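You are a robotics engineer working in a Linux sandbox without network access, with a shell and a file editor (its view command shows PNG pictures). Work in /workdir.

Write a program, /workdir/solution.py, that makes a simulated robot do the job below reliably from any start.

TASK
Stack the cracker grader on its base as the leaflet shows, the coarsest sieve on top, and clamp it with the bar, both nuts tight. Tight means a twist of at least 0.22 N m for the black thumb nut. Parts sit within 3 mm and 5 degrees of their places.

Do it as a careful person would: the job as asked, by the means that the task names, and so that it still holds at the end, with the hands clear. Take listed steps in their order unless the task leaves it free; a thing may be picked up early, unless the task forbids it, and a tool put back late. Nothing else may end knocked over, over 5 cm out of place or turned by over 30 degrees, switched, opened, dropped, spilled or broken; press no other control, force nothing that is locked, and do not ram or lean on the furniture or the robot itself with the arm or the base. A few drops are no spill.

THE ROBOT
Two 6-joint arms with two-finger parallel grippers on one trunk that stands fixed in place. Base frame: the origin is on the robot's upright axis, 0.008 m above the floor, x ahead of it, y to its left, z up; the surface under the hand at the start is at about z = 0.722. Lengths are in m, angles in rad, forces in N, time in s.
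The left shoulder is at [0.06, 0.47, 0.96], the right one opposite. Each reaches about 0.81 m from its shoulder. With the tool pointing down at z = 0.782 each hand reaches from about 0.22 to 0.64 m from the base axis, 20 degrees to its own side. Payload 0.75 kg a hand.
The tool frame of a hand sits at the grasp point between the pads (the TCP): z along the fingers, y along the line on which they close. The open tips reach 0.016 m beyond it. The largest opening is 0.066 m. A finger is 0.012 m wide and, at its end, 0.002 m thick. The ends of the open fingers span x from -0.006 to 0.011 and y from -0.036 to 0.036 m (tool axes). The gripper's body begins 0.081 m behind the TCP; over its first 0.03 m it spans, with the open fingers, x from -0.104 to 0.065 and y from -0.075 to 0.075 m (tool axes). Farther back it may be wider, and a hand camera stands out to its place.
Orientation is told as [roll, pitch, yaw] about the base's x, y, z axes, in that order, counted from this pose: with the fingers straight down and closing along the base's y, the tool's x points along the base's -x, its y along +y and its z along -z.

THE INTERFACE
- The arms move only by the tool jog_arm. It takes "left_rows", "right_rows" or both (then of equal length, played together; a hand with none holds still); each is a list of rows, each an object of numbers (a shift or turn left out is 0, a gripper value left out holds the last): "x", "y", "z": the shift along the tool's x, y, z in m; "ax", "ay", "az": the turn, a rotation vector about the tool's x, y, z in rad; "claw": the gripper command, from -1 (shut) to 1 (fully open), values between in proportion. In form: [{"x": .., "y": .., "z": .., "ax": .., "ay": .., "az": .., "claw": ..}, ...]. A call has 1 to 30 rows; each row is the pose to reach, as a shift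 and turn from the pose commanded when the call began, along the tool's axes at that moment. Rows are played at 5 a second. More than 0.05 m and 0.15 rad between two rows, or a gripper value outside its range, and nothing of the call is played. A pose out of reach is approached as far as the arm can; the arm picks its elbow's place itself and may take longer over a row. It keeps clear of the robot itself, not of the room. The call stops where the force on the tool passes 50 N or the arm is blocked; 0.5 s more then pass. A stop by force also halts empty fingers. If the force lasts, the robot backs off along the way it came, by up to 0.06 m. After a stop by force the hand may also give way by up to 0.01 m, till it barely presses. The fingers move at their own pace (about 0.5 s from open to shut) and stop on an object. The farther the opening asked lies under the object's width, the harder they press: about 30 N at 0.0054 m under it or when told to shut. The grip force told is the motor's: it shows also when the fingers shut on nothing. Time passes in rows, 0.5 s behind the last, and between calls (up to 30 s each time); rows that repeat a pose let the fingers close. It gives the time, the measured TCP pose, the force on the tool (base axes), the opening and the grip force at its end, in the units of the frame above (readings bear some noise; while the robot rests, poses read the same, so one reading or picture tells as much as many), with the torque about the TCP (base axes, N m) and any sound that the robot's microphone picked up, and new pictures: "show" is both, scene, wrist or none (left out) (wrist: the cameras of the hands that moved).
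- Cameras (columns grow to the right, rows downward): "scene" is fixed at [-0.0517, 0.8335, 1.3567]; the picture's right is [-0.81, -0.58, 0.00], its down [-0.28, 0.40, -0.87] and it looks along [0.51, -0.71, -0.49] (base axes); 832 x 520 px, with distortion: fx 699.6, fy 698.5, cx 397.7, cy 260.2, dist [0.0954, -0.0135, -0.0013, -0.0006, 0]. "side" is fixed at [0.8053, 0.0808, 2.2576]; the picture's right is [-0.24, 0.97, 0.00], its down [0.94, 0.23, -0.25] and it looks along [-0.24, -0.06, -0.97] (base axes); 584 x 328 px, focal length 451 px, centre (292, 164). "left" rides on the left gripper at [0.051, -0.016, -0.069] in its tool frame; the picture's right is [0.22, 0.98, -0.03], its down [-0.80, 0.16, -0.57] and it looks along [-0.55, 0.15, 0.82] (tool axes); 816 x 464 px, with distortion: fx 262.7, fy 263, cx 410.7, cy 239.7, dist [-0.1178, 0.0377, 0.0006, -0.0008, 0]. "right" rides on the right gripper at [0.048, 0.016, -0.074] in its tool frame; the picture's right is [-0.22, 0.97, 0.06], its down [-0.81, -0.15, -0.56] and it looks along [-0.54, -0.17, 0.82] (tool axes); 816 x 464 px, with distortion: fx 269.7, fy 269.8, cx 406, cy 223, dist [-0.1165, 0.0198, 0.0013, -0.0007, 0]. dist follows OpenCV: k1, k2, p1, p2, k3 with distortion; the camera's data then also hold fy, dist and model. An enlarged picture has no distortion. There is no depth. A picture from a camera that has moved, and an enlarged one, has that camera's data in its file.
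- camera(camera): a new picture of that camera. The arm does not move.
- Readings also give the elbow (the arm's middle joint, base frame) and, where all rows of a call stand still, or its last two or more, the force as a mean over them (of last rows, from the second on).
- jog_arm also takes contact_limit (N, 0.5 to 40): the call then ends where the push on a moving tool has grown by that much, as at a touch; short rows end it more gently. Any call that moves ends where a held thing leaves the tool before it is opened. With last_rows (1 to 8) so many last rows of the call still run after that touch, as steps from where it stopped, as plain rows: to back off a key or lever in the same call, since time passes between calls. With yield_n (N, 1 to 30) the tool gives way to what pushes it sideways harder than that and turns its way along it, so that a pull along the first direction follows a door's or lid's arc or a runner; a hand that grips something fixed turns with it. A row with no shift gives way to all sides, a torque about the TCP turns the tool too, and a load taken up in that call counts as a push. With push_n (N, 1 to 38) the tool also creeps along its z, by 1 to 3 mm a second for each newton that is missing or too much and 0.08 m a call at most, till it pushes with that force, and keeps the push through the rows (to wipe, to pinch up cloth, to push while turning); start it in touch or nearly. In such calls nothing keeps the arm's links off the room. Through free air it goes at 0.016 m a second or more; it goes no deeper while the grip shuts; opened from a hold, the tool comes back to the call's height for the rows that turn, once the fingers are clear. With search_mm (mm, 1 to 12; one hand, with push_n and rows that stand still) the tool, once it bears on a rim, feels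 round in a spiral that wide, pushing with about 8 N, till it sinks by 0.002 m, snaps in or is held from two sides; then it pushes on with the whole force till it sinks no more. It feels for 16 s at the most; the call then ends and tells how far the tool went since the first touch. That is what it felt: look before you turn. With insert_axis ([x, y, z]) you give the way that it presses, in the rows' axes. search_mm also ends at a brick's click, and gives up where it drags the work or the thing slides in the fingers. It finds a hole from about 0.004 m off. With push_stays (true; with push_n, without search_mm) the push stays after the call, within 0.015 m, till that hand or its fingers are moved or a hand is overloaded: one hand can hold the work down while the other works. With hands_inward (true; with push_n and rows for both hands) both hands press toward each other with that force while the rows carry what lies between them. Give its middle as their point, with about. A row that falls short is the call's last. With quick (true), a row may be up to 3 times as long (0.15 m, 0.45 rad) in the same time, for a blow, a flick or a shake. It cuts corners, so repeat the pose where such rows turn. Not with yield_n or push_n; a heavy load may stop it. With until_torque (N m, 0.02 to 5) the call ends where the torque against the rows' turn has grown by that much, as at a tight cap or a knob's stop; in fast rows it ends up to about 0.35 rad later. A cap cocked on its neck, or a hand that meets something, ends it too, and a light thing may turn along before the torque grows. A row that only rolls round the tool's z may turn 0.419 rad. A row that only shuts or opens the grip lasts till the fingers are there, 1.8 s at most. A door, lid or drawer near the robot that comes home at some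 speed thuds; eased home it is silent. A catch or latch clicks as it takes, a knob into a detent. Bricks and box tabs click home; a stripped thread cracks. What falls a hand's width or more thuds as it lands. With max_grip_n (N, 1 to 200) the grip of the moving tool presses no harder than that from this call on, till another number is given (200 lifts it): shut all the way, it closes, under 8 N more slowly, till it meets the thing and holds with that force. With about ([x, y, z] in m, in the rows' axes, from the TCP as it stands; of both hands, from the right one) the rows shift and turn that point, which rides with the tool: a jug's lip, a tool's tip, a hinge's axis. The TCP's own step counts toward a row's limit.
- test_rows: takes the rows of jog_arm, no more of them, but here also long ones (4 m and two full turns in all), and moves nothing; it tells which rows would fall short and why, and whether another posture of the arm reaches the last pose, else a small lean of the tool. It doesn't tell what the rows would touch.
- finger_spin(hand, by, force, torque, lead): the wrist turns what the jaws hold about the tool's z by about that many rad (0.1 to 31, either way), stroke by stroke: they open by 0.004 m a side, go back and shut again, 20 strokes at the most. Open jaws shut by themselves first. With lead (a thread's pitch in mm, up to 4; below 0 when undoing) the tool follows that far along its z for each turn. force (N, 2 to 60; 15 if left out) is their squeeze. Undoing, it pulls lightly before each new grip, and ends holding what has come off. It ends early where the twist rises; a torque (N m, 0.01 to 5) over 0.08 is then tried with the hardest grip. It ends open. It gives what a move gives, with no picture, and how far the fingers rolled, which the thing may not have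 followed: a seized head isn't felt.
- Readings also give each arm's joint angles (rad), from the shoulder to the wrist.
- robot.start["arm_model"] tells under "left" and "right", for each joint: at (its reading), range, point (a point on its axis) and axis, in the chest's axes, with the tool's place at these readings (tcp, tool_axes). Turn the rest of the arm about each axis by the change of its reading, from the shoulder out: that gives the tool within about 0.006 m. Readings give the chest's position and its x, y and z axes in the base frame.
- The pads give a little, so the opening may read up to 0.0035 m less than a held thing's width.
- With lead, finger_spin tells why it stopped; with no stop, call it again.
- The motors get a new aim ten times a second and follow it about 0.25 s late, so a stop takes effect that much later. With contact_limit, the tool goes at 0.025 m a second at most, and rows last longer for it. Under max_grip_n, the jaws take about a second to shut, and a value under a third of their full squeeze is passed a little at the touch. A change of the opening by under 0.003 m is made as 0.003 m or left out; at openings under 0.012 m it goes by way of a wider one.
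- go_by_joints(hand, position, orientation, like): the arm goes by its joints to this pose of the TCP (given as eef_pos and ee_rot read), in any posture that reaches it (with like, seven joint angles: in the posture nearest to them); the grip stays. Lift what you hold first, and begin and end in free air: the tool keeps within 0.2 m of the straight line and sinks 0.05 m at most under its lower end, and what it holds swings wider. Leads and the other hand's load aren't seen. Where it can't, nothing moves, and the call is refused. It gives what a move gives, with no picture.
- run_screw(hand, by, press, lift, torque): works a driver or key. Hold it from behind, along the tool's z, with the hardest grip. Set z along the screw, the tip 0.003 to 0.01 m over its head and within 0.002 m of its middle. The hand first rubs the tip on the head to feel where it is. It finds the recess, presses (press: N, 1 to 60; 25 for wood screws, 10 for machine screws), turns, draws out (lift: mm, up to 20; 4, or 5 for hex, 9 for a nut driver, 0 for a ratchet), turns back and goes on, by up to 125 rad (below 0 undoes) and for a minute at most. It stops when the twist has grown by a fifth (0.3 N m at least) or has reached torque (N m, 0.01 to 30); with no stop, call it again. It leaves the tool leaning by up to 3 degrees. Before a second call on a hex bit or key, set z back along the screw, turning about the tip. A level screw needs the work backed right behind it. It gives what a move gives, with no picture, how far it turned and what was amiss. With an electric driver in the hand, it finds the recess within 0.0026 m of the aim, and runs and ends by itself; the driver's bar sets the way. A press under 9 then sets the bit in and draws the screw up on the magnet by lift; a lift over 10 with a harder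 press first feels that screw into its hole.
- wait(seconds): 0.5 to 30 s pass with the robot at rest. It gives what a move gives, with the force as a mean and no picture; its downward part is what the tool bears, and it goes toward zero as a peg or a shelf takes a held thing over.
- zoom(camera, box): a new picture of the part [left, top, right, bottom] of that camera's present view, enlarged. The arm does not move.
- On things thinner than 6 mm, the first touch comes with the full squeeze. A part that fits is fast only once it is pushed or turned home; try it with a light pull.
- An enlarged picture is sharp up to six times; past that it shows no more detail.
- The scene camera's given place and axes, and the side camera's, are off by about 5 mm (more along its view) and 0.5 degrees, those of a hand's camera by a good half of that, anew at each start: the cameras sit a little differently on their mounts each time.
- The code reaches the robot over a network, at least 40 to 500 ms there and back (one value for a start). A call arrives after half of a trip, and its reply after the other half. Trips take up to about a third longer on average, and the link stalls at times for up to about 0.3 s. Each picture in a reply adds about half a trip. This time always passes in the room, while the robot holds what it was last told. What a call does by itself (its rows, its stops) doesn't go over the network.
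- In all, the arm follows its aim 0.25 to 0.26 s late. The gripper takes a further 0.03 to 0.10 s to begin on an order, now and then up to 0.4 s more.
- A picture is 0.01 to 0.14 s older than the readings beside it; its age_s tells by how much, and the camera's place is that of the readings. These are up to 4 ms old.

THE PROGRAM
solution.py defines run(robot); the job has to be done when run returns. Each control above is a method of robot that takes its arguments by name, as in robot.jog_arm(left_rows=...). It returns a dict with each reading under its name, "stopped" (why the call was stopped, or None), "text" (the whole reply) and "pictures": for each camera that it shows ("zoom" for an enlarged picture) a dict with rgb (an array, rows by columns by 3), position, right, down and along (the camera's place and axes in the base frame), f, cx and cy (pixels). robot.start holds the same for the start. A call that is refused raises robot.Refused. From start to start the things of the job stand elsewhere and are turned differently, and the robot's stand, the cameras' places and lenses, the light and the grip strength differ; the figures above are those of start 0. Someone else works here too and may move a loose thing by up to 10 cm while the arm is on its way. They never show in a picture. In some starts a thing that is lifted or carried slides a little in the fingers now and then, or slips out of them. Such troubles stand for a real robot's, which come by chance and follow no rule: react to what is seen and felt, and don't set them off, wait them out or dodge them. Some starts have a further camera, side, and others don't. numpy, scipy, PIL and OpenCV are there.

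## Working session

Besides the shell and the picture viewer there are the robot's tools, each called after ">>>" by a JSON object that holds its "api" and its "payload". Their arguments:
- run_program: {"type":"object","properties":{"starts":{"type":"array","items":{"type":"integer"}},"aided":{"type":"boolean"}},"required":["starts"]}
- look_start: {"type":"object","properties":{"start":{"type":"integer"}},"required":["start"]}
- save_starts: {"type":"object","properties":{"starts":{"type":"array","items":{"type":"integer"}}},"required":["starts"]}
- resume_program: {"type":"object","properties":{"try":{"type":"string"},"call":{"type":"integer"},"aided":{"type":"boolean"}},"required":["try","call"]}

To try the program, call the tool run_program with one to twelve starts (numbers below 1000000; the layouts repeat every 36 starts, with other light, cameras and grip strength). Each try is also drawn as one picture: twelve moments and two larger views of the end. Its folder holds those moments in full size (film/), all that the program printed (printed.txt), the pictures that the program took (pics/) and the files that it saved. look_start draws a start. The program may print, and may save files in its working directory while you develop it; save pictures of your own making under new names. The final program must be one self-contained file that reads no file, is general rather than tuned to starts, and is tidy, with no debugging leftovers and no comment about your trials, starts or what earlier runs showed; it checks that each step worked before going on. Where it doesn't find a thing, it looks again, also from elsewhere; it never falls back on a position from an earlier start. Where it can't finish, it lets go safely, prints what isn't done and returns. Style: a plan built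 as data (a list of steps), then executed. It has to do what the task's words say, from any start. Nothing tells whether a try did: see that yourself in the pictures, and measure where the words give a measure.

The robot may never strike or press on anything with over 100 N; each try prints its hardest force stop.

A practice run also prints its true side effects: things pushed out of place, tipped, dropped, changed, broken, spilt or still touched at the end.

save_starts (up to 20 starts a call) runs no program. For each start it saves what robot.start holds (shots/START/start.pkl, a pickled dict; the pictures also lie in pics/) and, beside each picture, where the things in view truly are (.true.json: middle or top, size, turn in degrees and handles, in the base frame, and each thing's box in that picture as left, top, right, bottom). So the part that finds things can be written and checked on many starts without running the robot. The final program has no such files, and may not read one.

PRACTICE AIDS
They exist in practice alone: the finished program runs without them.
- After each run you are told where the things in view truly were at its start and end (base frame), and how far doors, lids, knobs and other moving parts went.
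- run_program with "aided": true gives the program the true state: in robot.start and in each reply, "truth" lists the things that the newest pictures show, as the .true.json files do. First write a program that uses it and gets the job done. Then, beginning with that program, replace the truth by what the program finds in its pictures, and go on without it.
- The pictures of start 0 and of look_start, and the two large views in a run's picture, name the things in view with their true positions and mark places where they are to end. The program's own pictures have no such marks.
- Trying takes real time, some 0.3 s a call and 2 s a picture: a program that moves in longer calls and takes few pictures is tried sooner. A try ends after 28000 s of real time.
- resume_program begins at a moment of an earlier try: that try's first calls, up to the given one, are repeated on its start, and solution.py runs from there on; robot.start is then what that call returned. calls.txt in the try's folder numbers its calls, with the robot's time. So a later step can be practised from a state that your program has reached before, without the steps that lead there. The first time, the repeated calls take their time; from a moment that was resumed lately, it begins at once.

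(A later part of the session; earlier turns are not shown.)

>>> {"api": "run_program", "payload": {"starts": [3087,3600,3637,3674,3711,3748,3785,3822,3859,3896,3933,3970], "aided": true}}

```text
start 3087: the program ran to its end; ended at 1732 s after 844 calls; force stops 0; side effects: none; picture: runs/044_start3087/film.png
truly, at the start (base frame, m): grader base middle [0.543, 0.004, 0.818], turned -40.0 degrees; crumb pan middle [0.642, 0.365, 0.747], turned 63.0 degrees; fine sieve middle [0.49, 0.224, 0.747], turned 170.0 degrees; medium sieve middle [0.586, -0.395, 0.747], turned -128.0 degrees; coarse sieve middle [0.444, 0.385, 0.747], turned 81.0 degrees; grader lid middle [0.551, -0.18, 0.743], turned -5.0 degrees; clamp bar middle [0.364, -0.263, 0.737], turned 85.0 degrees; black thumb nut middle [0.44, -0.155, 0.737], turned 157.0 degrees; black thumb nut middle [0.423, -0.357, 0.737], turned -180.0 degrees; grader parts board middle [0.493, -0.277, 0.727], turned -90.0 degrees
truly, at the end (base frame, m): grader base middle [0.543, -0.015, 0.818], turned -48.0 degrees; crumb pan middle [0.544, -0.015, 0.781], turned -23.0 degrees; fine sieve middle [0.545, -0.014, 0.807], turned -108.0 degrees; medium sieve middle [0.544, -0.014, 0.833], turned -60.0 degrees; coarse sieve middle [0.544, -0.014, 0.859], turned -106.0 degrees; grader lid middle [0.545, -0.014, 0.881], turned -34.0 degrees; clamp bar middle [0.543, -0.015, 0.899], turned -48.0 degrees; black thumb nut middle [0.491, 0.043, 0.911], turned -98.0 degrees; black thumb nut middle [0.596, -0.073, 0.911], turned 97.0 degrees; brown mailer left inner wall middle [0.328, -0.61, 0.724], turned to 0.0 degrees (shut 90.0, open 0.0); brown mailer left wall top middle [0.347,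 -0.633, 0.724], turned to 0.0 degrees (shut 90.0, open 0.0); brown mailer left back ear middle [0.435, -0.604, 0.724], turned to 0.0 degrees (shut 90.0, open 0.0); brown mailer left outer wall middle [0.366, -0.656, 0.724], turned to 0.0 degrees (shut 90.0, open 0.0); brown mailer left lid wing middle [0.514, -0.559, 0.724], turned to 0.0 degrees (shut 90.0, open 0.0); brown mailer left front ear middle [0.301, -0.713, 0.724], turned to -0.0 degrees (shut 90.0, open 0.0); grader parts board middle [0.513, 0.307, 0.727], turned -88.0 degrees
truly, parts that move: brown mailer left lid wing turns from 90 (shut) to 0 (open) degrees: 0 at the start, 0 to 0 on the way, 0 at the end; brown mailer left inner wall turns from 90 (shut) to 0 (open) degrees: 0 at the start, 0 to 0 on the way, 0 at the end; brown mailer left wall top turns from 90 (shut) to 0 (open) degrees: 0 at the start, 0 to 0 on the way, 0 at the end; brown mailer left back ear turns from 90 (shut) to 0 (open) degrees: 0 at the start, 0 to 0 on the way, 0 at the end; brown mailer left outer wall turns from 90 (shut) to 0 (open) degrees: 0 at the start, 0 to 0 on the way, 0 at the end; brown mailer left front ear turns from 90 (shut) to 0 (open) degrees: -0 at the start, -0 to -0 on the way, -0 at the end; brown mailer back wall turns from 90 (shut) to 0 (open) degrees: -0 at the start, -0 to -0 on the way, -0 at the end; brown mailer lid turns from 90 (shut) to 0 (open) degrees: -0 at the start, -0 to -0 on the way, -0 at the end

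start 3600: the program ran to its end; ended at 1532 s after 728 calls; force stops 0; side effects: none; picture: runs/044_start3600/film.png
truly, at the start (base frame, m): grader base middle [0.515, 0.011, 0.819], turned -88.0 degrees; crumb pan middle [0.645, 0.369, 0.746], turned 26.0 degrees; medium sieve middle [0.663, -0.345, 0.746], turned -64.0 degrees; fine sieve middle [0.576, -0.206, 0.746], turned 24.0 degrees; coarse sieve middle [0.446, 0.375, 0.746], turned -43.0 degrees; grader lid middle [0.492, 0.241, 0.742], turned 132.0 degrees; clamp bar middle [0.423, -0.293, 0.735], turned 115.0 degrees; black thumb nut middle [0.466, -0.213, 0.735], turned 38.0 degrees; black thumb nut middle [0.509, -0.338, 0.735], turned -80.0 degrees; grader parts board middle [0.531, -0.286, 0.725], turned -79.0 degrees; grader parts board middle [0.544, 0.318, 0.725], turned -90.0 degrees; brown mailer left inner wall middle [0.518, -0.531, 0.723], turned to 0.0 degrees (shut 90.0, open 0.0); brown mailer left front ear middle [0.423, -0.58, 0.723], turned to -0.0 degrees (shut 90.0, open 0.0); brown mailer left wall top middle [0.514, -0.56, 0.723], turned to 0.0 degrees (shut 90.0, open 0.0); brown mailer left outer wall middle [0.51, -0.589, 0.723], turned to 0.0 degrees (shut 90.0, open 0.0)
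truly, at the end (base frame, m): grader base middle [0.516, 0.007, 0.819], turned -94.0 degrees; crumb pan middle [0.515, 0.007, 0.781], turned -24.0 degrees; medium sieve middle [0.515, 0.007, 0.808], turned -36.0 degrees; fine sieve middle [0.515, 0.007, 0.834], turned 14.0 degrees; coarse sieve middle [0.514, 0.008, 0.861], turned 52.0 degrees; grader lid middle [0.514, 0.007, 0.883], turned 17.0 degrees; clamp bar middle [0.515, 0.007, 0.901], turned -95.0 degrees; black thumb nut middle [0.522, 0.087, 0.913], turned -175.0 degrees; black thumb nut middle [0.51, -0.072, 0.913], turned 123.0 degrees; brown mailer left front ear middle [0.423, -0.58, 0.723], turned to -0.0 degrees (shut 90.0, open 0.0); brown mailer left inner wall middle [0.518, -0.531, 0.723], turned to 0.0 degrees (shut 90.0, open 0.0); brown mailer left wall top middle [0.514, -0.56, 0.723], turned to 0.0 degrees (shut 90.0, open 0.0); brown mailer left outer wall middle [0.51, -0.589, 0.723], turned to 0.0 degrees (shut 90.0, open 0.0); brown mailer front wall middle [0.406, -0.701, 0.723], turned to 0.0 degrees (shut 90.0, open 0.0); grader parts board middle [0.544, 0.318, 0.725], turned -90.0 degrees; brown mailer middle [0.493, -0.713, 0.723], turned -98.0 degrees
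truly, parts that move: brown mailer left inner wall turns from 90 (shut) to 0 (open) degrees: 0 at the start, 0 to 0 on the way, 0 at the end; brown mailer left front ear turns from 90 (shut) to 0 (open) degrees: -0 at the start, -0 to -0 on the way, -0 at the end; brown mailer left wall top turns from 90 (shut) to 0 (open) degrees: 0 at the start, 0 to 0 on the way, 0 at the end; brown mailer left outer wall turns from 90 (shut) to 0 (open) degrees: 0 at the start, 0 to 0 on the way, 0 at the end; brown mailer front wall turns from 90 (shut) to 0 (open) degrees: 0 at the start, 0 to 0 on the way, 0 at the end; brown mailer left back ear turns from 90 (shut) to 0 (open) degrees: 0 at the start, 0 to 0 on the way, 0 at the end; brown mailer left lid wing turns from 90 (shut) to 0 (open) degrees: 0 at the start, 0 to 0 on the way, 0 at the end

start 3637: the program ran to its end; ended at 1589 s after 717 calls; force stops 0; side effects: none; picture: runs/044_start3637/film.png
truly, at the start (base frame, m): grader base middle [0.441, 0.096, 0.843], turned 91.0 degrees; crumb pan middle [0.678, 0.444, 0.758], turned -178.0 degrees; fine sieve middle [0.615, -0.31, 0.76], turned -11.0 degrees; medium sieve middle [0.439, 0.44, 0.76], turned 63.0 degrees; coarse sieve middle [0.471, 0.294, 0.76], turned 176.0 degrees; grader lid middle [0.534, -0.111, 0.756], turned -6.0 degrees; clamp bar middle [0.384, -0.177, 0.748], turned 89.0 degrees; black thumb nut middle [0.499, -0.208, 0.749], turned 95.0 degrees; black thumb nut middle [0.44, -0.222, 0.749], turned 175.0 degrees; grader parts board middle [0.482, -0.18, 0.737], turned -92.0 degrees; grader parts board middle [0.517, 0.373, 0.737], turned -85.0 degrees
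truly, at the end (base frame, m): grader base middle [0.441, 0.096, 0.843], turned 91.0 degrees; crumb pan middle [0.44, 0.095, 0.8], turned -143.0 degrees; fine sieve middle [0.44, 0.095, 0.83], turned -5.0 degrees; medium sieve middle [0.44, 0.096, 0.86], turned -177.0 degrees; coarse sieve middle [0.441, 0.095, 0.89], turned -145.0 degrees; grader lid middle [0.441, 0.094, 0.915], turned -15.0 degrees; clamp bar middle [0.44, 0.096, 0.936], turned 91.0 degrees; black thumb nut middle [0.439, 0.185, 0.949], turned 107.0 degrees; black thumb nut middle [0.443, 0.006, 0.949], turned 166.0 degrees; brown mailer front wall middle [0.399, -0.584, 0.735], turned to 0.0 degrees (shut 90.0, open 0.0); brown mailer left front ear middle [0.478, -0.491, 0.735], turned to -0.0 degrees (shut 90.0, open 0.0); brown mailer right front ear middle [0.322, -0.679, 0.735], turned to -0.0 degrees (shut 90.0, open 0.0); brown mailer middle [0.467, -0.64, 0.735], turned -130.0 degrees; brown mailer left outer wall middle [0.547, -0.544, 0.735], turned to 0.0 degrees (shut 90.0, open 0.0); grader parts board middle [0.517, 0.373, 0.737], turned -85.0 degrees; brown mailer left wall top middle [0.566, -0.521, 0.735], turned to 0.0 degrees (shut 90.0, open 0.0)
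truly, parts that move: brown mailer front wall turns from 90 (shut) to 0 (open) degrees: 0 at the start, 0 to 0 on the way, 0 at the end; brown mailer left front ear turns from 90 (shut) to 0 (open) degrees: -0 at the start, -0 to -0 on the way, -0 at the end; brown mailer right front ear turns from 90 (shut) to 0 (open) degrees: -0 at the start, -0 to -0 on the way, -0 at the end; brown mailer left outer wall turns from 90 (shut) to 0 (open) degrees: 0 at the start, 0 to 0 on the way, 0 at the end; brown mailer left wall top turns from 90 (shut) to 0 (open) degrees: 0 at the start, 0 to 0 on the way, 0 at the end; brown mailer right outer wall turns from 90 (shut) to 0 (open) degrees: 0 at the start, 0 to 0 on the way, 0 at the end; brown mailer left inner wall turns from 90 (shut) to 0 (open) degrees: 0 at the start, 0 to 0 on the way, 0 at the end; brown mailer right wall top turns from 90 (shut) to 0 (open) degrees: 0 at the start, 0 to 0 on the way, 0 at the end

start 3674: the program ran to its end; ended at 1434 s after 596 calls; force stops 0; side effects: none; picture: runs/044_start3674/film.png
truly, at the start (base frame, m): grader base middle [0.434, -0.102, 0.842], turned -146.0 degrees; crumb pan middle [0.487, -0.382, 0.763], turned 37.0 degrees; fine sieve middle [0.504, -0.542, 0.763], turned -1.0 degrees; medium sieve middle [0.374, 0.095, 0.763], turned -106.0 degrees; coarse sieve middle [0.373, 0.262, 0.763], turned -60.0 degrees; grader lid middle [0.558, 0.25, 0.759], turned -28.0 degrees; clamp bar middle [0.323, -0.445, 0.752], turned 77.0 degrees; black thumb nut middle [0.385, -0.358, 0.752], turned -35.0 degrees; black thumb nut middle [0.389, -0.489, 0.752], turned 13.0 degrees; grader parts board middle [0.417, -0.444, 0.742], turned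 -91.0 degrees; grader parts board middle [0.435, 0.181, 0.742], turned -91.0 degrees; brown mailer left front ear middle [0.284, -0.69, 0.739], turned to -0.0 degrees (shut 90.0, open 0.0); brown mailer left inner wall middle [0.39, -0.674, 0.739], turned to 0.0 degrees (shut 90.0, open 0.0); brown mailer left wall top middle [0.376, -0.7, 0.739], turned to 0.0 degrees (shut 90.0, open 0.0); brown mailer left outer wall middle [0.363, -0.727, 0.739], turned to 0.0 degrees (shut 90.0, open 0.0)
truly, at the end (base frame, m): grader base middle [0.434, -0.102, 0.842], turned -146.0 degrees; crumb pan middle [0.435, -0.102, 0.801], turned -89.0 degrees; fine sieve middle [0.435, -0.102, 0.83], turned -93.0 degrees; medium sieve middle [0.435, -0.102, 0.858], turned -26.0 degrees; coarse sieve middle [0.434, -0.102, 0.886], turned 137.0 degrees; grader lid middle [0.433, -0.101, 0.91], turned -4.0 degrees; clamp bar middle [0.435, -0.102, 0.93], turned -146.0 degrees; black thumb nut middle [0.504, -0.055, 0.942], turned -30.0 degrees; black thumb nut middle [0.363, -0.149, 0.942], turned -74.0 degrees; grader parts board middle [0.417, -0.444, 0.742], turned -91.0 degrees; brown mailer left inner wall middle [0.39, -0.674, 0.739], turned to 0.0 degrees (shut 90.0, open 0.0); brown mailer left front ear middle [0.284, -0.69, 0.739], turned to -0.0 degrees (shut 90.0, open 0.0); brown mailer left wall top middle [0.376, -0.7, 0.739], turned to 0.0 degrees (shut 90.0, open 0.0); brown mailer left outer wall middle [0.363, -0.727, 0.739], turned to 0.0 degrees (shut 90.0, open 0.0); brown mailer left back ear middle [0.439, -0.769, 0.739], turned to 0.0 degrees (shut 90.0, open 0.0); brown mailer front wall middle [0.228, -0.798, 0.739], turned to 0.0 degrees (shut 90.0, open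 0.0)
truly, parts that move: brown mailer left front ear turns from 90 (shut) to 0 (open) degrees: -0 at the start, -0 to -0 on the way, -0 at the end; brown mailer left inner wall turns from 90 (shut) to 0 (open) degrees: 0 at the start, 0 to 0 on the way, 0 at the end; brown mailer left wall top turns from 90 (shut) to 0 (open) degrees: 0 at the start, 0 to 0 on the way, 0 at the end; brown mailer left outer wall turns from 90 (shut) to 0 (open) degrees: 0 at the start, 0 to 0 on the way, 0 at the end; brown mailer left back ear turns from 90 (shut) to 0 (open) degrees: 0 at the start, 0 to 0 on the way, 0 at the end; brown mailer front wall turns from 90 (shut) to 0 (open) degrees: 0 at the start, 0 to 0 on the way, 0 at the end; brown mailer left lid wing turns from 90 (shut) to 0 (open) degrees: 0 at the start, 0 to 0 on the way, 0 at the end

start 3711: the program ran to its end; ended at 1368 s after 607 calls; force stops 0; side effects: none; picture: runs/044_start3711/film.png
truly, at the start (base frame, m): grader base middle [0.364, -0.101, 0.819], turned -5.0 degrees; crumb pan middle [0.501, 0.325, 0.748], turned -49.0 degrees; fine sieve middle [0.317, 0.313, 0.748], turned 147.0 degrees; medium sieve middle [0.406, 0.121, 0.748], turned -144.0 degrees; coarse sieve middle [0.501, -0.281, 0.748], turned 112.0 degrees; grader lid middle [0.577, -0.5, 0.744], turned 127.0 degrees; clamp bar middle [0.34, -0.334, 0.737], turned 94.0 degrees; black thumb nut middle [0.376, -0.252, 0.738], turned -144.0 degrees; black thumb nut middle [0.409, -0.398, 0.738], turned 132.0 degrees; grader parts board middle [0.418, 0.235, 0.728], turned -89.0 degrees; grader parts board middle [0.44, -0.352, 0.728], turned -89.0 degrees; grader leaflet middle [0.755, 0.027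, 0.857], turned -79.0 degrees
truly, at the end (base frame, m): grader base middle [0.363, -0.101, 0.819], turned -6.0 degrees; crumb pan middle [0.363, -0.1, 0.782], turned 149.0 degrees; fine sieve middle [0.363, -0.101, 0.808], turned -67.0 degrees; medium sieve middle [0.364, -0.101, 0.834], turned 113.0 degrees; coarse sieve middle [0.364, -0.101, 0.86], turned 6.0 degrees; grader lid middle [0.362, -0.101, 0.882], turned 172.0 degrees; clamp bar middle [0.363, -0.101, 0.9], turned -6.0 degrees; black thumb nut middle [0.441, -0.109, 0.911], turned -49.0 degrees; black thumb nut middle [0.286, -0.094, 0.911], turned 42.0 degrees; brown mailer left inner wall middle [0.306, -0.634, 0.725], turned to 0.0 degrees (shut 90.0, open 0.0); brown mailer left back ear middle [0.411, -0.615, 0.725], turned to 0.0 degrees (shut 90.0, open 0.0); brown mailer left wall top middle [0.327, -0.654, 0.725], turned to 0.0 degrees (shut 90.0, open 0.0); brown mailer left lid wing middle [0.485, -0.562, 0.725], turned to 0.0 degrees (shut 90.0, open 0.0); brown mailer left outer wall middle [0.348, -0.675, 0.725], turned to 0.0 degrees (shut 90.0, open 0.0); grader parts board middle [0.44, -0.352, 0.728], turned -89.0 degrees; brown mailer left front ear middle [0.29, -0.739, 0.725], turned to -0.0 degrees (shut 90.0, open 0.0)
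truly, parts that move: brown mailer left inner wall turns from 90 (shut) to 0 (open) degrees: 0 at the start, 0 to 0 on the way, 0 at the end; brown mailer left back ear turns from 90 (shut) to 0 (open) degrees: 0 at the start, 0 to 0 on the way, 0 at the end; brown mailer left wall top turns from 90 (shut) to 0 (open) degrees: 0 at the start, 0 to 0 on the way, 0 at the end; brown mailer left lid wing turns from 90 (shut) to 0 (open) degrees: 0 at the start, 0 to 0 on the way, 0 at the end; brown mailer left outer wall turns from 90 (shut) to 0 (open) degrees: 0 at the start, 0 to 0 on the way, 0 at the end; brown mailer left front ear turns from 90 (shut) to 0 (open) degrees: -0 at the start, -0 to -0 on the way, -0 at the end; brown mailer back wall turns from 90 (shut) to 0 (open) degrees: -0 at the start, -0 to -0 on the way, -0 at the end; brown mailer lid turns from 90 (shut) to 0 (open) degrees: -0 at the start, -0 to -0 on the way, -0 at the end

start 3748: the program ran to its end; ended at 1587 s after 704 calls; force stops 0; side effects: none; picture: runs/044_start3748/film.png
truly, at the start (base frame, m): grader base middle [0.51, -0.051, 0.829], turned -122.0 degrees; crumb pan middle [0.587, -0.415, 0.752], turned -27.0 degrees; medium sieve middle [0.365, 0.335, 0.754], turned -52.0 degrees; fine sieve middle [0.579, 0.326, 0.751], turned 80.0 degrees; coarse sieve middle [0.362, 0.146, 0.754], turned 125.0 degrees; grader lid middle [0.527, -0.253, 0.749], turned 132.0 degrees; clamp bar middle [0.347, -0.307, 0.742], turned 89.0 degrees; black thumb nut middle [0.354, -0.149, 0.735], turned -151.0 degrees; black thumb nut middle [0.43, -0.385, 0.743], turned -81.0 degrees; grader parts board middle [0.442, -0.334, 0.732], turned -98.0 degrees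; grader parts board middle [0.418, 0.243, 0.732], turned -90.0 degrees; grader leaflet middle [0.764, -0.098, 0.861], turned -92.0 degrees
truly, at the end (base frame, m): grader base middle [0.51, -0.052, 0.829], turned -122.0 degrees; crumb pan middle [0.51, -0.051, 0.79], turned 19.0 degrees; medium sieve middle [0.511, -0.051, 0.817], turned 60.0 degrees; fine sieve middle [0.511, -0.052, 0.844], turned 43.0 degrees; coarse sieve middle [0.511, -0.052, 0.872], turned 105.0 degrees; grader lid middle [0.51, -0.052, 0.894], turned -140.0 degrees; clamp bar middle [0.511, -0.053, 0.914], turned -122.0 degrees; black thumb nut middle [0.554, 0.018, 0.926], turned -73.0 degrees; black thumb nut middle [0.467, -0.121, 0.926], turned 169.0 degrees; brown mailer left inner wall middle [0.33, -0.592, 0.73], turned to 0.0 degrees (shut 90.0, open 0.0); brown mailer left wall top middle [0.334, -0.621, 0.73], turned to 0.0 degrees (shut 90.0, open 0.0); brown mailer left outer wall middle [0.338, -0.651, 0.73], turned to 0.0 degrees (shut 90.0, open 0.0); brown mailer left back ear middle [0.424, -0.642, 0.73], turned to 0.0 degrees (shut 90.0, open 0.0); brown mailer left front ear middle [0.252, -0.665, 0.73], turned to -0.0 degrees (shut 90.0, open 0.0); grader parts board middle [0.442, -0.334, 0.732], turned -98.0 degrees; brown mailer left lid wing middle [0.515, -0.645, 0.73], turned to 0.0 degrees (shut 90.0, open 0.0)
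truly, parts that move: brown mailer left inner wall turns from 90 (shut) to 0 (open) degrees: 0 at the start, 0 to 0 on the way, 0 at the end; brown mailer left wall top turns from 90 (shut) to 0 (open) degrees: 0 at the start, 0 to 0 on the way, 0 at the end; brown mailer left outer wall turns from 90 (shut) to 0 (open) degrees: 0 at the start, 0 to 0 on the way, 0 at the end; brown mailer left back ear turns from 90 (shut) to 0 (open) degrees: 0 at the start, 0 to 0 on the way, 0 at the end; brown mailer left front ear turns from 90 (shut) to 0 (open) degrees: -0 at the start, -0 to -0 on the way, -0 at the end; brown mailer left lid wing turns from 90 (shut) to 0 (open) degrees: 0 at the start, 0 to 0 on the way, 0 at the end; brown mailer lid turns from 90 (shut) to 0 (open) degrees: -0 at the start, -0 to -0 on the way, -0 at the end

start 3785: the program ran to its end; ended at 1681 s after 678 calls; force stops 0; side effects: none; picture: runs/044_start3785/film.png
truly, at the start (base frame, m): grader base middle [0.489, 0.142, 0.832], turned -61.0 degrees; crumb pan middle [0.549, 0.472, 0.755], turned 69.0 degrees; medium sieve middle [0.493, -0.066, 0.756], turned -39.0 degrees; fine sieve middle [0.501, -0.315, 0.756], turned -67.0 degrees; coarse sieve middle [0.353, 0.327, 0.756], turned 112.0 degrees; grader lid middle [0.333, 0.485, 0.752], turned 117.0 degrees; clamp bar middle [0.287, -0.109, 0.745], turned -85.0 degrees; black thumb nut middle [0.491, -0.199, 0.746], turned 37.0 degrees; black thumb nut middle [0.38, -0.218, 0.746], turned 15.0 degrees; grader parts board middle [0.423, -0.176, 0.736], turned -83.0 degrees; grader parts board middle [0.403, 0.413, 0.736], turned -83.0 degrees
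truly, at the end (base frame, m): grader base middle [0.488, 0.142, 0.832], turned -61.0 degrees; crumb pan middle [0.487, 0.141, 0.793], turned 89.0 degrees; medium sieve middle [0.488, 0.141, 0.82], turned 38.0 degrees; fine sieve middle [0.488, 0.142, 0.847], turned 54.0 degrees; coarse sieve middle [0.488, 0.143, 0.874], turned -59.0 degrees; grader lid middle [0.489, 0.142, 0.897], turned -60.0 degrees; clamp bar middle [0.49, 0.141, 0.916], turned -61.0 degrees; black thumb nut middle [0.449, 0.213, 0.928], turned 29.0 degrees; black thumb nut middle [0.527, 0.071, 0.928], turned 102.0 degrees; brown mailer left outer wall middle [0.333, -0.476, 0.733], turned to 0.0 degrees (shut 90.0, open 0.0); brown mailer left wall top middle [0.322, -0.449, 0.733], turned to 0.0 degrees (shut 90.0, open 0.0); brown mailer left inner wall middle [0.311, -0.421, 0.733], turned to 0.0 degrees (shut 90.0, open 0.0); brown mailer left front ear middle [0.253, -0.511, 0.733], turned to -0.0 degrees (shut 90.0, open 0.0); brown mailer left back ear middle [0.415, -0.447, 0.733], turned to 0.0 degrees (shut 90.0, open 0.0); grader parts board middle [0.403, 0.413, 0.736], turned -83.0 degrees; brown mailer middle [0.379, -0.593, 0.733], turned -69.0 degrees
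truly, parts that move: brown mailer left outer wall turns from 90 (shut) to 0 (open) degrees: 0 at the start, 0 to 0 on the way, 0 at the end; brown mailer left wall top turns from 90 (shut) to 0 (open) degrees: 0 at the start, 0 to 0 on the way, 0 at the end; brown mailer left front ear turns from 90 (shut) to 0 (open) degrees: -0 at the start, -0 to -0 on the way, -0 at the end; brown mailer left inner wall turns from 90 (shut) to 0 (open) degrees: 0 at the start, 0 to 0 on the way, 0 at the end; brown mailer left back ear turns from 90 (shut) to 0 (open) degrees: 0 at the start, 0 to 0 on the way, 0 at the end; brown mailer front wall turns from 90 (shut) to 0 (open) degrees: 0 at the start, 0 to 0 on the way, 0 at the end; brown mailer left lid wing turns from 90 (shut) to 0 (open) degrees: 0 at the start, 0 to 0 on the way, 0 at the end; brown mailer back wall turns from 90 (shut) to 0 (open) degrees: -0 at the start, -0 to -0 on the way, -0 at the end

start 3822: the program ran to its end; ended at 1673 s after 669 calls; force stops 0; side effects: none; picture: runs/044_start3822/film.png
truly, at the start (base frame, m): grader base middle [0.433, 0.076, 0.832], turned -84.0 degrees; crumb pan middle [0.575, -0.301, 0.749], turned -40.0 degrees; medium sieve middle [0.506, -0.137, 0.749], turned 138.0 degrees; fine sieve middle [0.319, 0.455, 0.749], turned 41.0 degrees; coarse sieve middle [0.514, 0.485, 0.749], turned -174.0 degrees; grader lid middle [0.344, 0.284, 0.744], turned 101.0 degrees; clamp bar middle [0.319, -0.153, 0.737], turned -64.0 degrees; black thumb nut middle [0.396, -0.084, 0.738], turned -157.0 degrees; black thumb nut middle [0.37, -0.283, 0.738], turned 172.0 degrees; grader parts board middle [0.441, -0.22, 0.727], turned -91.0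 degrees
truly, at the end (base frame, m): grader base middle [0.433, 0.076, 0.832], turned -84.0 degrees; crumb pan middle [0.433, 0.075, 0.79], turned -98.0 degrees; medium sieve middle [0.434, 0.076, 0.819], turned 120.0 degrees; fine sieve middle [0.434, 0.076, 0.849], turned -153.0 degrees; coarse sieve middle [0.434, 0.076, 0.879], turned 59.0 degrees; grader lid middle [0.433, 0.075, 0.904], turned -133.0 degrees; clamp bar middle [0.433, 0.076, 0.925], turned -84.0 degrees; black thumb nut middle [0.424, 0.165, 0.938], turned 148.0 degrees; black thumb nut middle [0.442, -0.013, 0.938], turned -62.0 degrees; brown mailer left front ear middle [0.348, -0.565, 0.724], turned to -0.0 degrees (shut 90.0, open 0.0); brown mailer left inner wall middle [0.426, -0.492, 0.724], turned to 0.0 degrees (shut 90.0, open 0.0); brown mailer left wall top middle [0.43, -0.521, 0.724], turned to 0.0 degrees (shut 90.0, open 0.0); brown mailer left outer wall middle [0.434, -0.55, 0.724], turned to 0.0 degrees (shut 90.0, open 0.0); grader parts board middle [0.406, 0.38, 0.727], turned -83.0 degrees; brown mailer front wall middle [0.364, -0.686, 0.724], turned to 0.0 degrees (shut 90.0, open 0.0); brown mailer left back ear middle [0.52, -0.541, 0.724], turned to 0.0 degrees (shut 90.0, open 0.0)
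truly, parts that move: brown mailer left front ear turns from 90 (shut) to 0 (open) degrees: -0 at the start, -0 to -0 on the way, -0 at the end; brown mailer left inner wall turns from 90 (shut) to 0 (open) degrees: 0 at the start, 0 to 0 on the way, 0 at the end; brown mailer left wall top turns from 90 (shut) to 0 (open) degrees: 0 at the start, 0 to 0 on the way, 0 at the end; brown mailer left outer wall turns from 90 (shut) to 0 (open) degrees: 0 at the start, 0 to 0 on the way, 0 at the end; brown mailer front wall turns from 90 (shut) to 0 (open) degrees: 0 at the start, 0 to 0 on the way, 0 at the end; brown mailer left back ear turns from 90 (shut) to 0 (open) degrees: 0 at the start, 0 to 0 on the way, 0 at the end; brown mailer left lid wing turns from 90 (shut) to 0 (open) degrees: 0 at the start, 0 to 0 on the way, 0 at the end; brown mailer back wall turns from 90 (shut) to 0 (open) degrees: -0 at the start, -0 to -0 on the way, -0 at the end

start 3859: the program ran to its end; ended at 1616 s after 675 calls; force stops 0; side effects: none; picture: runs/044_start3859/film.png
truly, at the start (base frame, m): grader base middle [0.511, -0.02, 0.823], turned 90.0 degrees; crumb pan middle [0.59, -0.382, 0.749], turned -140.0 degrees; fine sieve middle [0.409, 0.212, 0.749], turned -50.0 degrees; medium sieve middle [0.647, 0.34, 0.749], turned -134.0 degrees; coarse sieve middle [0.441, 0.368, 0.749], turned -22.0 degrees; grader lid middle [0.529, -0.222, 0.744], turned 58.0 degrees; clamp bar middle [0.379, -0.275, 0.737], turned 90.0 degrees; black thumb nut middle [0.347, -0.095, 0.73], turned 9.0 degrees; black thumb nut middle [0.455, -0.337, 0.738], turned -117.0 degrees; grader parts board middle [0.511, 0.28, 0.728], turned -95.0 degrees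; grader parts board middle [0.486, -0.294, 0.728], turned -90.0 degrees
truly, at the end (base frame, m): grader base middle [0.503, -0.016, 0.823], turned 92.0 degrees; crumb pan middle [0.503, -0.016, 0.784], turned -95.0 degrees; fine sieve middle [0.503, -0.016, 0.811], turned 42.0 degrees; medium sieve middle [0.503, -0.015, 0.838], turned -155.0 degrees; coarse sieve middle [0.503, -0.016, 0.865], turned 86.0 degrees; grader lid middle [0.503, -0.016, 0.888], turned 150.0 degrees; clamp bar middle [0.503, -0.016, 0.907], turned -88.0 degrees; black thumb nut middle [0.5, 0.064, 0.919], turned 14.0 degrees; black thumb nut middle [0.506, -0.097, 0.919], turned 121.0 degrees; brown mailer left front ear middle [0.332, -0.623, 0.725], turned to -0.0 degrees (shut 90.0, open 0.0); brown mailer left inner wall middle [0.436, -0.597, 0.725], turned to 0.0 degrees (shut 90.0, open 0.0); brown mailer left wall top middle [0.425, -0.625, 0.725], turned to 0.0 degrees (shut 90.0, open 0.0); brown mailer left outer wall middle [0.413, -0.652, 0.725], turned to 0.0 degrees (shut 90.0, open 0.0); brown mailer front wall middle [0.285, -0.736, 0.725], turned to 0.0 degrees (shut 90.0, open 0.0); brown mailer left back ear middle [0.493, -0.687, 0.725], turned to 0.0 degrees (shut 90.0, open 0.0); grader parts board middle [0.486, -0.294, 0.728], turned -90.0 degrees
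truly, parts that move: brown mailer left front ear turns from 90 (shut) to 0 (open) degrees: -0 at the start, -0 to -0 on the way, -0 at the end; brown mailer left inner wall turns from 90 (shut) to 0 (open) degrees: 0 at the start, 0 to 0 on the way, 0 at the end; brown mailer left wall top turns from 90 (shut) to 0 (open) degrees: 0 at the start, 0 to 0 on the way, 0 at the end; brown mailer left outer wall turns from 90 (shut) to 0 (open) degrees: 0 at the start, 0 to 0 on the way, 0 at the end; brown mailer front wall turns from 90 (shut) to 0 (open) degrees: 0 at the start, 0 to 0 on the way, 0 at the end; brown mailer left back ear turns from 90 (shut) to 0 (open) degrees: 0 at the start, 0 to 0 on the way, 0 at the end; brown mailer left lid wing turns from 90 (shut) to 0 (open) degrees: 0 at the start, 0 to 0 on the way, 0 at the end

start 3896: the program ran to its end; ended at 1596 s after 639 calls; force stops 2, the hardest at 50 N; side effects: none; picture: runs/044_start3896/film.png
truly, at the start (base frame, m): grader base middle [0.447, 0.014, 0.827], turned -79.0 degrees; crumb pan middle [0.492, 0.267, 0.755], turned 56.0 degrees; fine sieve middle [0.365, 0.38, 0.755], turned 127.0 degrees; medium sieve middle [0.609, -0.371, 0.755], turned 106.0 degrees; coarse sieve middle [0.501, 0.433, 0.755], turned -117.0 degrees; grader lid middle [0.556, -0.21, 0.751], turned -93.0 degrees; clamp bar middle [0.37, -0.247, 0.744], turned -77.0 degrees; black thumb nut middle [0.323, -0.302, 0.737], turned -86.0 degrees; black thumb nut middle [0.451, -0.32, 0.745], turned -107.0 degrees; grader parts board middle [0.478, -0.249, 0.735], turned -84.0 degrees; grader parts board middle [0.443, 0.329, 0.735], turned -83.0 degrees
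truly, at the end (base frame, m): grader base middle [0.447, 0.014, 0.827], turned -79.0 degrees; crumb pan middle [0.447, 0.014, 0.79], turned -13.0 degrees; fine sieve middle [0.447, 0.014, 0.816], turned -133.0 degrees; medium sieve middle [0.447, 0.015, 0.842], turned -175.0 degrees; coarse sieve middle [0.447, 0.014, 0.868], turned -65.0 degrees; grader lid middle [0.447, 0.013, 0.89], turned -66.0 degrees; clamp bar middle [0.447, 0.014, 0.908], turned 101.0 degrees; black thumb nut middle [0.461, -0.063, 0.92], turned 137.0 degrees; black thumb nut middle [0.433, 0.091, 0.92], turned -42.0 degrees; brown mailer left front ear middle [0.433, -0.511, 0.732], turned to -0.0 degrees (shut 90.0, open 0.0); brown mailer front wall middle [0.4, -0.629, 0.732], turned to 0.0 degrees (shut 90.0, open 0.0); brown mailer left outer wall middle [0.518, -0.531, 0.732], turned to 0.0 degrees (shut 90.0, open 0.0); brown mailer left wall top middle [0.526, -0.503, 0.732], turned to 0.0 degrees (shut 90.0, open 0.0); grader parts board middle [0.443, 0.329, 0.735], turned -83.0 degrees; brown mailer left inner wall middle [0.533, -0.474, 0.732], turned to 0.0 degrees (shut 90.0, open 0.0); brown mailer middle [0.485, -0.652, 0.732], turned -105.0 degrees
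truly, parts that move: brown mailer left front ear turns from 90 (shut) to 0 (open) degrees: -0 at the start, -0 to -0 on the way, -0 at the end; brown mailer front wall turns from 90 (shut) to 0 (open) degrees: 0 at the start, 0 to 0 on the way, 0 at the end; brown mailer left outer wall turns from 90 (shut) to 0 (open) degrees: 0 at the start, 0 to 0 on the way, 0 at the end; brown mailer left wall top turns from 90 (shut) to 0 (open) degrees: 0 at the start, 0 to 0 on the way, 0 at the end; brown mailer left inner wall turns from 90 (shut) to 0 (open) degrees: 0 at the start, 0 to 0 on the way, 0 at the end; brown mailer right front ear turns from 90 (shut) to 0 (open) degrees: -0 at the start, -0 to -0 on the way, -0 at the end; brown mailer left back ear turns from 90 (shut) to 0 (open) degrees: 0 at the start, 0 to 0 on the way, 0 at the end; brown mailer left lid wing turns from 90 (shut) to 0 (open) degrees: 0 at the start, 0 to 0 on the way, 0 at the end

start 3933: the program ran to its end; ended at 1532 s after 709 calls; force stops 0; side effects: none; picture: runs/044_start3933/film.png
truly, at the start (base frame, m): grader base middle [0.483, 0.036, 0.83], turned 104.0 degrees; crumb pan middle [0.44, 0.417, 0.757], turned -36.0 degrees; medium sieve middle [0.618, 0.439, 0.757], turned -152.0 degrees; fine sieve middle [0.745, -0.306, 0.757], turned 19.0 degrees; coarse sieve middle [0.466, 0.27, 0.757], turned -162.0 degrees; grader lid middle [0.639, -0.149, 0.753], turned -16.0 degrees; clamp bar middle [0.508, -0.264, 0.746], turned -83.0 degrees; black thumb nut middle [0.464, -0.123, 0.747], turned -114.0 degrees; black thumb nut middle [0.567, -0.293, 0.747], turned 44.0 degrees; grader parts board middle [0.589, -0.233, 0.737], turned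 -82.0 degrees; grader parts board middle [0.525, 0.347, 0.737], turned -80.0 degrees
truly, at the end (base frame, m): grader base middle [0.486, 0.032, 0.83], turned 104.0 degrees; crumb pan middle [0.486, 0.033, 0.792], turned 66.0 degrees; medium sieve middle [0.486, 0.033, 0.818], turned 160.0 degrees; fine sieve middle [0.487, 0.034, 0.844], turned 44.0 degrees; coarse sieve middle [0.487, 0.034, 0.871], turned -66.0 degrees; grader lid middle [0.487, 0.034, 0.893], turned -10.0 degrees; clamp bar middle [0.486, 0.032, 0.912], turned -76.0 degrees; black thumb nut middle [0.467, 0.109, 0.923], turned -167.0 degrees; black thumb nut middle [0.505, -0.044, 0.923], turned 12.0 degrees; brown mailer left front ear middle [0.455, -0.61, 0.734], turned to -0.0 degrees (shut 90.0, open 0.0); brown mailer left inner wall middle [0.515, -0.522, 0.734], turned to 0.0 degrees (shut 90.0, open 0.0); brown mailer left wall top middle [0.525, -0.55, 0.734], turned to 0.0 degrees (shut 90.0, open 0.0); brown mailer left outer wall middle [0.535, -0.578, 0.734], turned to 0.0 degrees (shut 90.0, open 0.0); grader parts board middle [0.525, 0.347, 0.737], turned -80.0 degrees; brown mailer front wall middle [0.496, -0.725, 0.734], turned to 0.0 degrees (shut 90.0, open 0.0); brown mailer left back ear middle [0.618, -0.551, 0.734], turned to 0.0 degrees (shut 90.0, open 0.0)
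truly, parts that move: brown mailer left front ear turns from 90 (shut) to 0 (open) degrees: -0 at the start, -0 to -0 on the way, -0 at the end; brown mailer left inner wall turns from 90 (shut) to 0 (open) degrees: 0 at the start, 0 to 0 on the way, 0 at the end; brown mailer left wall top turns from 90 (shut) to 0 (open) degrees: 0 at the start, 0 to 0 on the way, 0 at the end; brown mailer left outer wall turns from 90 (shut) to 0 (open) degrees: 0 at the start, 0 to 0 on the way, 0 at the end; brown mailer front wall turns from 90 (shut) to 0 (open) degrees: 0 at the start, 0 to 0 on the way, 0 at the end; brown mailer left back ear turns from 90 (shut) to 0 (open) degrees: 0 at the start, 0 to 0 on the way, 0 at the end; brown mailer left lid wing turns from 90 (shut) to 0 (open) degrees: 0 at the start, 0 to 0 on the way, 0 at the end; brown mailer tuck flap turns from 90 (shut) to 0 (open) degrees: -0 at the start, -0 to -0 on the way, -0 at the end

start 3970: the program ran to its end; ended at 1535 s after 741 calls; force stops 0; side effects: none; picture: runs/044_start3970/film.png
truly, at the start (base frame, m): grader base middle [0.481, -0.05, 0.827], turned -119.0 degrees; crumb pan middle [0.575, 0.337, 0.752], turned 160.0 degrees; medium sieve middle [0.428, 0.322, 0.752], turned 109.0 degrees; fine sieve middle [0.607, -0.243, 0.752], turned 167.0 degrees; coarse sieve middle [0.598, -0.413, 0.752], turned 124.0 degrees; grader lid middle [0.391, 0.164, 0.748], turned -73.0 degrees; clamp bar middle [0.42, -0.38, 0.741], turned -61.0 degrees; black thumb nut middle [0.48, -0.256, 0.742], turned -41.0 degrees; black thumb nut middle [0.49, -0.418, 0.742], turned 64.0 degrees; grader parts board middle [0.534, -0.357, 0.731], turned -82.0 degrees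; brown mailer left inner wall middle [0.415, -0.587, 0.728], turned to 0.0 degrees (shut 90.0, open 0.0); brown mailer left wall top middle [0.43, -0.612, 0.728], turned to 0.0 degrees (shut 90.0, open 0.0); brown mailer left back ear middle [0.521, -0.594, 0.728], turned to 0.0 degrees (shut 90.0, open 0.0); grader parts board middle [0.486, 0.243, 0.731], turned -86.0 degrees; brown mailer left outer wall middle [0.446, -0.637, 0.728], turned to 0.0 degrees (shut 90.0, open 0.0)
truly, at the end (base frame, m): grader base middle [0.484, -0.048, 0.827], turned -120.0 degrees; crumb pan middle [0.483, -0.048, 0.788], turned 57.0 degrees; medium sieve middle [0.482, -0.048, 0.815], turned -146.0 degrees; fine sieve middle [0.483, -0.049, 0.842], turned 164.0 degrees; coarse sieve middle [0.483, -0.048, 0.869], turned 132.0 degrees; grader lid middle [0.484, -0.048, 0.891], turned -164.0 degrees; clamp bar middle [0.483, -0.049, 0.911], turned -120.0 degrees; black thumb nut middle [0.524, 0.022, 0.923], turned -71.0 degrees; black thumb nut middle [0.443, -0.119, 0.923], turned -132.0 degrees; brown mailer left inner wall middle [0.415, -0.587, 0.728], turned to 0.0 degrees (shut 90.0, open 0.0); brown mailer left wall top middle [0.43, -0.612, 0.728], turned to 0.0 degrees (shut 90.0, open 0.0); brown mailer left outer wall middle [0.446, -0.637, 0.728], turned to 0.0 degrees (shut 90.0, open 0.0); brown mailer left front ear middle [0.374, -0.686, 0.728], turned to -0.0 degrees (shut 90.0, open 0.0); brown mailer left back ear middle [0.521, -0.594, 0.728], turned to 0.0 degrees (shut 90.0, open 0.0); grader parts board middle [0.534, -0.357, 0.731], turned -82.0 degrees; brown mailer left lid wing middle [0.606, -0.56, 0.728], turned to 0.0 degrees (shut 90.0, open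 0.0)
truly, parts that move: brown mailer left inner wall turns from 90 (shut) to 0 (open) degrees: 0 at the start, 0 to 0 on the way, 0 at the end; brown mailer left wall top turns from 90 (shut) to 0 (open) degrees: 0 at the start, 0 to 0 on the way, 0 at the end; brown mailer left back ear turns from 90 (shut) to 0 (open) degrees: 0 at the start, 0 to 0 on the way, 0 at the end; brown mailer left outer wall turns from 90 (shut) to 0 (open) degrees: 0 at the start, 0 to 0 on the way, 0 at the end; brown mailer left front ear turns from 90 (shut) to 0 (open) degrees: -0 at the start, -0 to -0 on the way, -0 at the end; brown mailer left lid wing turns from 90 (shut) to 0 (open) degrees: 0 at the start, 0 to 0 on the way, 0 at the end; brown mailer front wall turns from 90 (shut) to 0 (open) degrees: 0 at the start, 0 to 0 on the way, 0 at the end; brown mailer back wall turns from 90 (shut) to 0 (open) degrees: -0 at the start, -0 to -0 on the way, -0 at the end
```

```bash
cd /workdir; dev/sm 044 120 8 | grep -v "\[call" | cut -c1-135
```

```text
== 044_start3087 844 1731.7 s real time 3300
Trouble at 'set the first sieve on the pan': the fine sieve lies badly in the fingers
Trouble at 'start the first nut': the fingers have lost the nut
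 546 1068 tightened 0.00 gap 0.38 left -3.1 T(483 51 911 y-21 t0) T(543 1 818 y-41 t0 s0.926)
Trouble at 'tighten the first nut': the nut is not tight on the bar
 591 1159 tightened 0.42 gap 0.21 left 0.6 T(482 53 911 y-91 t0) T(541 2 818 y-41 t0 s0.926)
Trouble at 'tighten the second nut': the nut is not where it was
 842 1722 tightened 0.42 gap 0.06 left -0.3 T(596 -73 911 y97 t0) T(543 -15 818 y-48 t0 s0.926)
  end T(543 -15 818 y-48 t0 s0.926) p(0.5 0.2|1 0) f(1.0 0.4|2 1) m(0.8 0.7|1 1) c(0.7 0.8|1 1) l(1.2 0.8|2 1) b(0.0 0.1|0 0)
== 044_start3600 728 1532.3 s real time 2891
 565 1101 tightened 0.40 gap 0.17 left -1.1 T(513 94 913 y-169 t0) T(515 15 819 y-89 t0 s0.946)
 726 1522 tightened 0.41 gap 0.17 left -0.6 T(510 -72 913 y123 t0) T(516 7 819 y-94 t0 s0.946)
  end T(516 7 819 y-94 t0 s0.946) p(-0.7 -0.3|-1 0) m(-1.1 -0.3|-1 0) f(-1.2 -0.1|-1 0) c(-1.8 -0.0|-2 1) l(-1.9 -0.3|-2 0) b(-0.4 -0.3
== 044_start3637 717 1589.3 s real time 2829
 543 1102 tightened 0.43 gap 0.15 left -0.6 T(439 186 949 y107 t0) T(441 96 843 y91 t0 s1.067)
 715 1579 tightened 0.48 gap 0.28 left 0.1 T(443 6 949 y166 t0) T(441 96 843 y91 t0 s1.067)
  end T(441 96 843 y91 t0 s1.067) p(-0.4 -0.5|-1 -1) f(-0.4 -0.5|-1 -1) m(-0.6 -0.3|-1 0) c(-0.0 -0.5|0 -1) l(0.2 -1.5|0 -2) b(-1.0 0.3
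== 044_start3674 596 1434.1 s real time 2538
 470 1042 tightened 0.51 gap 0.27 left -0.2 T(505 -55 942 y-31 t0) T(434 -102 842 y-146 t0 s1.009)
 593 1418 tightened 0.44 gap 0.17 left 0.2 T(363 -149 942 y-74 t0) T(434 -102 842 y-146 t0 s1.009)
  end T(434 -102 842 y-146 t0 s1.009) p(0.5 0.2|1 0) f(0.5 -0.0|1 0) m(0.3 -0.1|1 0) c(-0.1 0.5|0 0) l(-1.0 0.6|-1 1) b(1.4 -0.7|1 0)
== 044_start3711 607 1368.2 s real time 2540
Trouble at 'set the first sieve on the pan': the fine sieve is not where it was
 465 956 tightened 0.39 gap 0.19 left -1.7 T(441 -109 911 y-49 t0) T(364 -101 819 y-6 t0 s0.926)
 605 1356 tightened 0.34 gap 0.19 left -1.8 T(286 -94 911 y42 t0) T(363 -101 819 y-6 t0 s0.926)
  end T(363 -101 819 y-6 t0 s0.926) p(-0.5 0.9|0 1) f(-0.2 0.5|0 0) m(-0.1 0.1|1 0) c(-0.2 -0.2|1 0) l(-1.2 0.2|-1 0) b(-0.3 0.1|0 0)
== 044_start3748 704 1587.3 s real time 3020
Trouble at 'set the second sieve on the first': the fine sieve is not where it was
 567 1152 tightened 0.40 gap 0.09 left -0.5 T(554 18 926 y-73 t0) T(511 -51 829 y-122 t0 s0.975)
 702 1577 tightened 0.37 gap 0.40 left -0.8 T(467 -121 926 y169 t0) T(510 -52 829 y-122 t0 s0.975)
  end T(510 -52 829 y-122 t0 s0.975) p(-0.1 1.1|0 1) m(0.2 0.6|1 1) f(0.5 -0.3|1 0) c(0.4 -0.7|1 0) l(-0.2 -0.4|0 0) b(-0.1 -1.4|1 -1)
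== 044_start3785 678 1681.1 s real time 2919
 497 1140 tightened 0.39 gap 0.17 left 0.4 T(450 214 928 y28 t0) T(489 142 832 y-61 t0 s0.968)
 676 1671 tightened 0.44 gap 0.11 left 1.4 T(527 71 928 y102 t0) T(488 142 832 y-61 t0 s0.968)
  end T(488 142 832 y-61 t0 s0.968) p(-0.9 -0.5|-1 -1) m(-0.7 -0.5|0 -1) f(-0.3 0.1|0 0) c(-0.7 0.6|0 1) l(-0.1 -0.1|1 0) b(1.2 -0.2|2 
== 044_start3822 669 1672.4 s real time 2756
Trouble at 'set the pan on the base': the right arm cannot reach
Trouble at 'set the pan on the base': the pan lies badly in the fingers
 525 1220 tightened 0.58 gap 0.24 left -0.3 T(424 165 938 y147 t0) T(433 76 832 y-84 t0 s1.061)
 667 1660 tightened 0.40 gap 0.23 left -0.6 T(442 -13 938 y-62 t0) T(433 76 832 y-84 t0 s1.061)
  end T(433 76 832 y-84 t0 s1.061) p(-0.4 -0.9|0 -1) m(0.3 -0.6|1 0) f(0.5 -0.5|1 0) c(0.0 -0.2|1 0) l(0.2 -0.6|0 -1) b(-0.1 -0.2|0 0)
== 044_start3859 675 1615.4 s real time 2936
Trouble at 'put the lid on': the lid does not sit right
 536 1170 tightened 0.41 gap 0.10 left -0.1 T(500 68 919 y14 t0) T(502 -13 823 y92 t0 s0.960)
 673 1604 tightened 0.48 gap 0.28 left 0.4 T(506 -97 919 y121 t0) T(503 -16 823 y92 t0 s0.960)
  end T(503 -16 823 y92 t0 s0.960) p(0.0 0.6|0 0) f(-0.4 0.8|0 0) m(-0.6 1.1|0 1) c(-0.2 0.4|0 0) l(0.1 -0.0|0 0) b(-0.3 0.9|0 0)
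== 044_start3896 639 1595.8 s real time 2906
Trouble at 'put the lid on': the right arm stopped: stopped in row 8 (right hand): the held thing left the tool; the com
 472 1098 tightened 0.45 gap 0.18 left -1.9 T(433 91 920 y-42 t0) T(447 14 827 y-80 t0 s0.932)
Trouble at 'start the second nut': the right arm stopped: stopped in row 1 (right hand): the force on the tool passed it
  end T(447 14 827 y-79 t0 s0.932) p(-0.4 -0.0|0 0) f(-0.3 0.5|0 0) m(-0.3 0.9|0 1) c(0.0 0.3|0 0) l(-0.1 -0.4|0 -1) b(0.2 0.5|0 0)
== 044_start3933 709 1531.5 s real time 2856
Trouble at 'set the pan on the base': the pan is not where it was
 551 1071 tightened 0.41 gap 0.26 left -0.8 T(465 113 923 y-168 t0) T(483 36 830 y104 t0 s0.941)
 706 1516 tightened 0.43 gap 0.19 left -0.1 T(505 -44 923 y12 t0) T(486 32 830 y104 t0 s0.941)
  end T(486 32 830 y104 t0 s0.941) p(-0.7 0.6|0 1) m(-0.3 0.9|0 1) f(0.6 1.3|1 2) c(0.6 1.4|1 2) l(0.4 1.7|1 2) b(0.1 0.1|0 0)
== 044_start3970 741 1535.1 s real time 2832
Trouble at 'set the pan on the base': the pan is not where it was
 547 1014 tightened 0.45 gap 0.21 left -1.0 T(524 22 923 y-71 t0) T(484 -48 827 y-120 t0 s0.966)
 702 1459 tightened 0.46 gap 0.12 left -0.2 T(443 -119 923 y-132 t0) T(484 -48 827 y-120 t0 s0.966)
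  end T(484 -48 827 y-120 t0 s0.966) p(-1.1 0.3|-1 0) m(-1.4 0.3|-2 0) f(-0.8 0.2|-1 -1) c(-0.3 0.6|-1 0) l(-0.0 0.7|0 0) b(-1.1 -1.0|-
```

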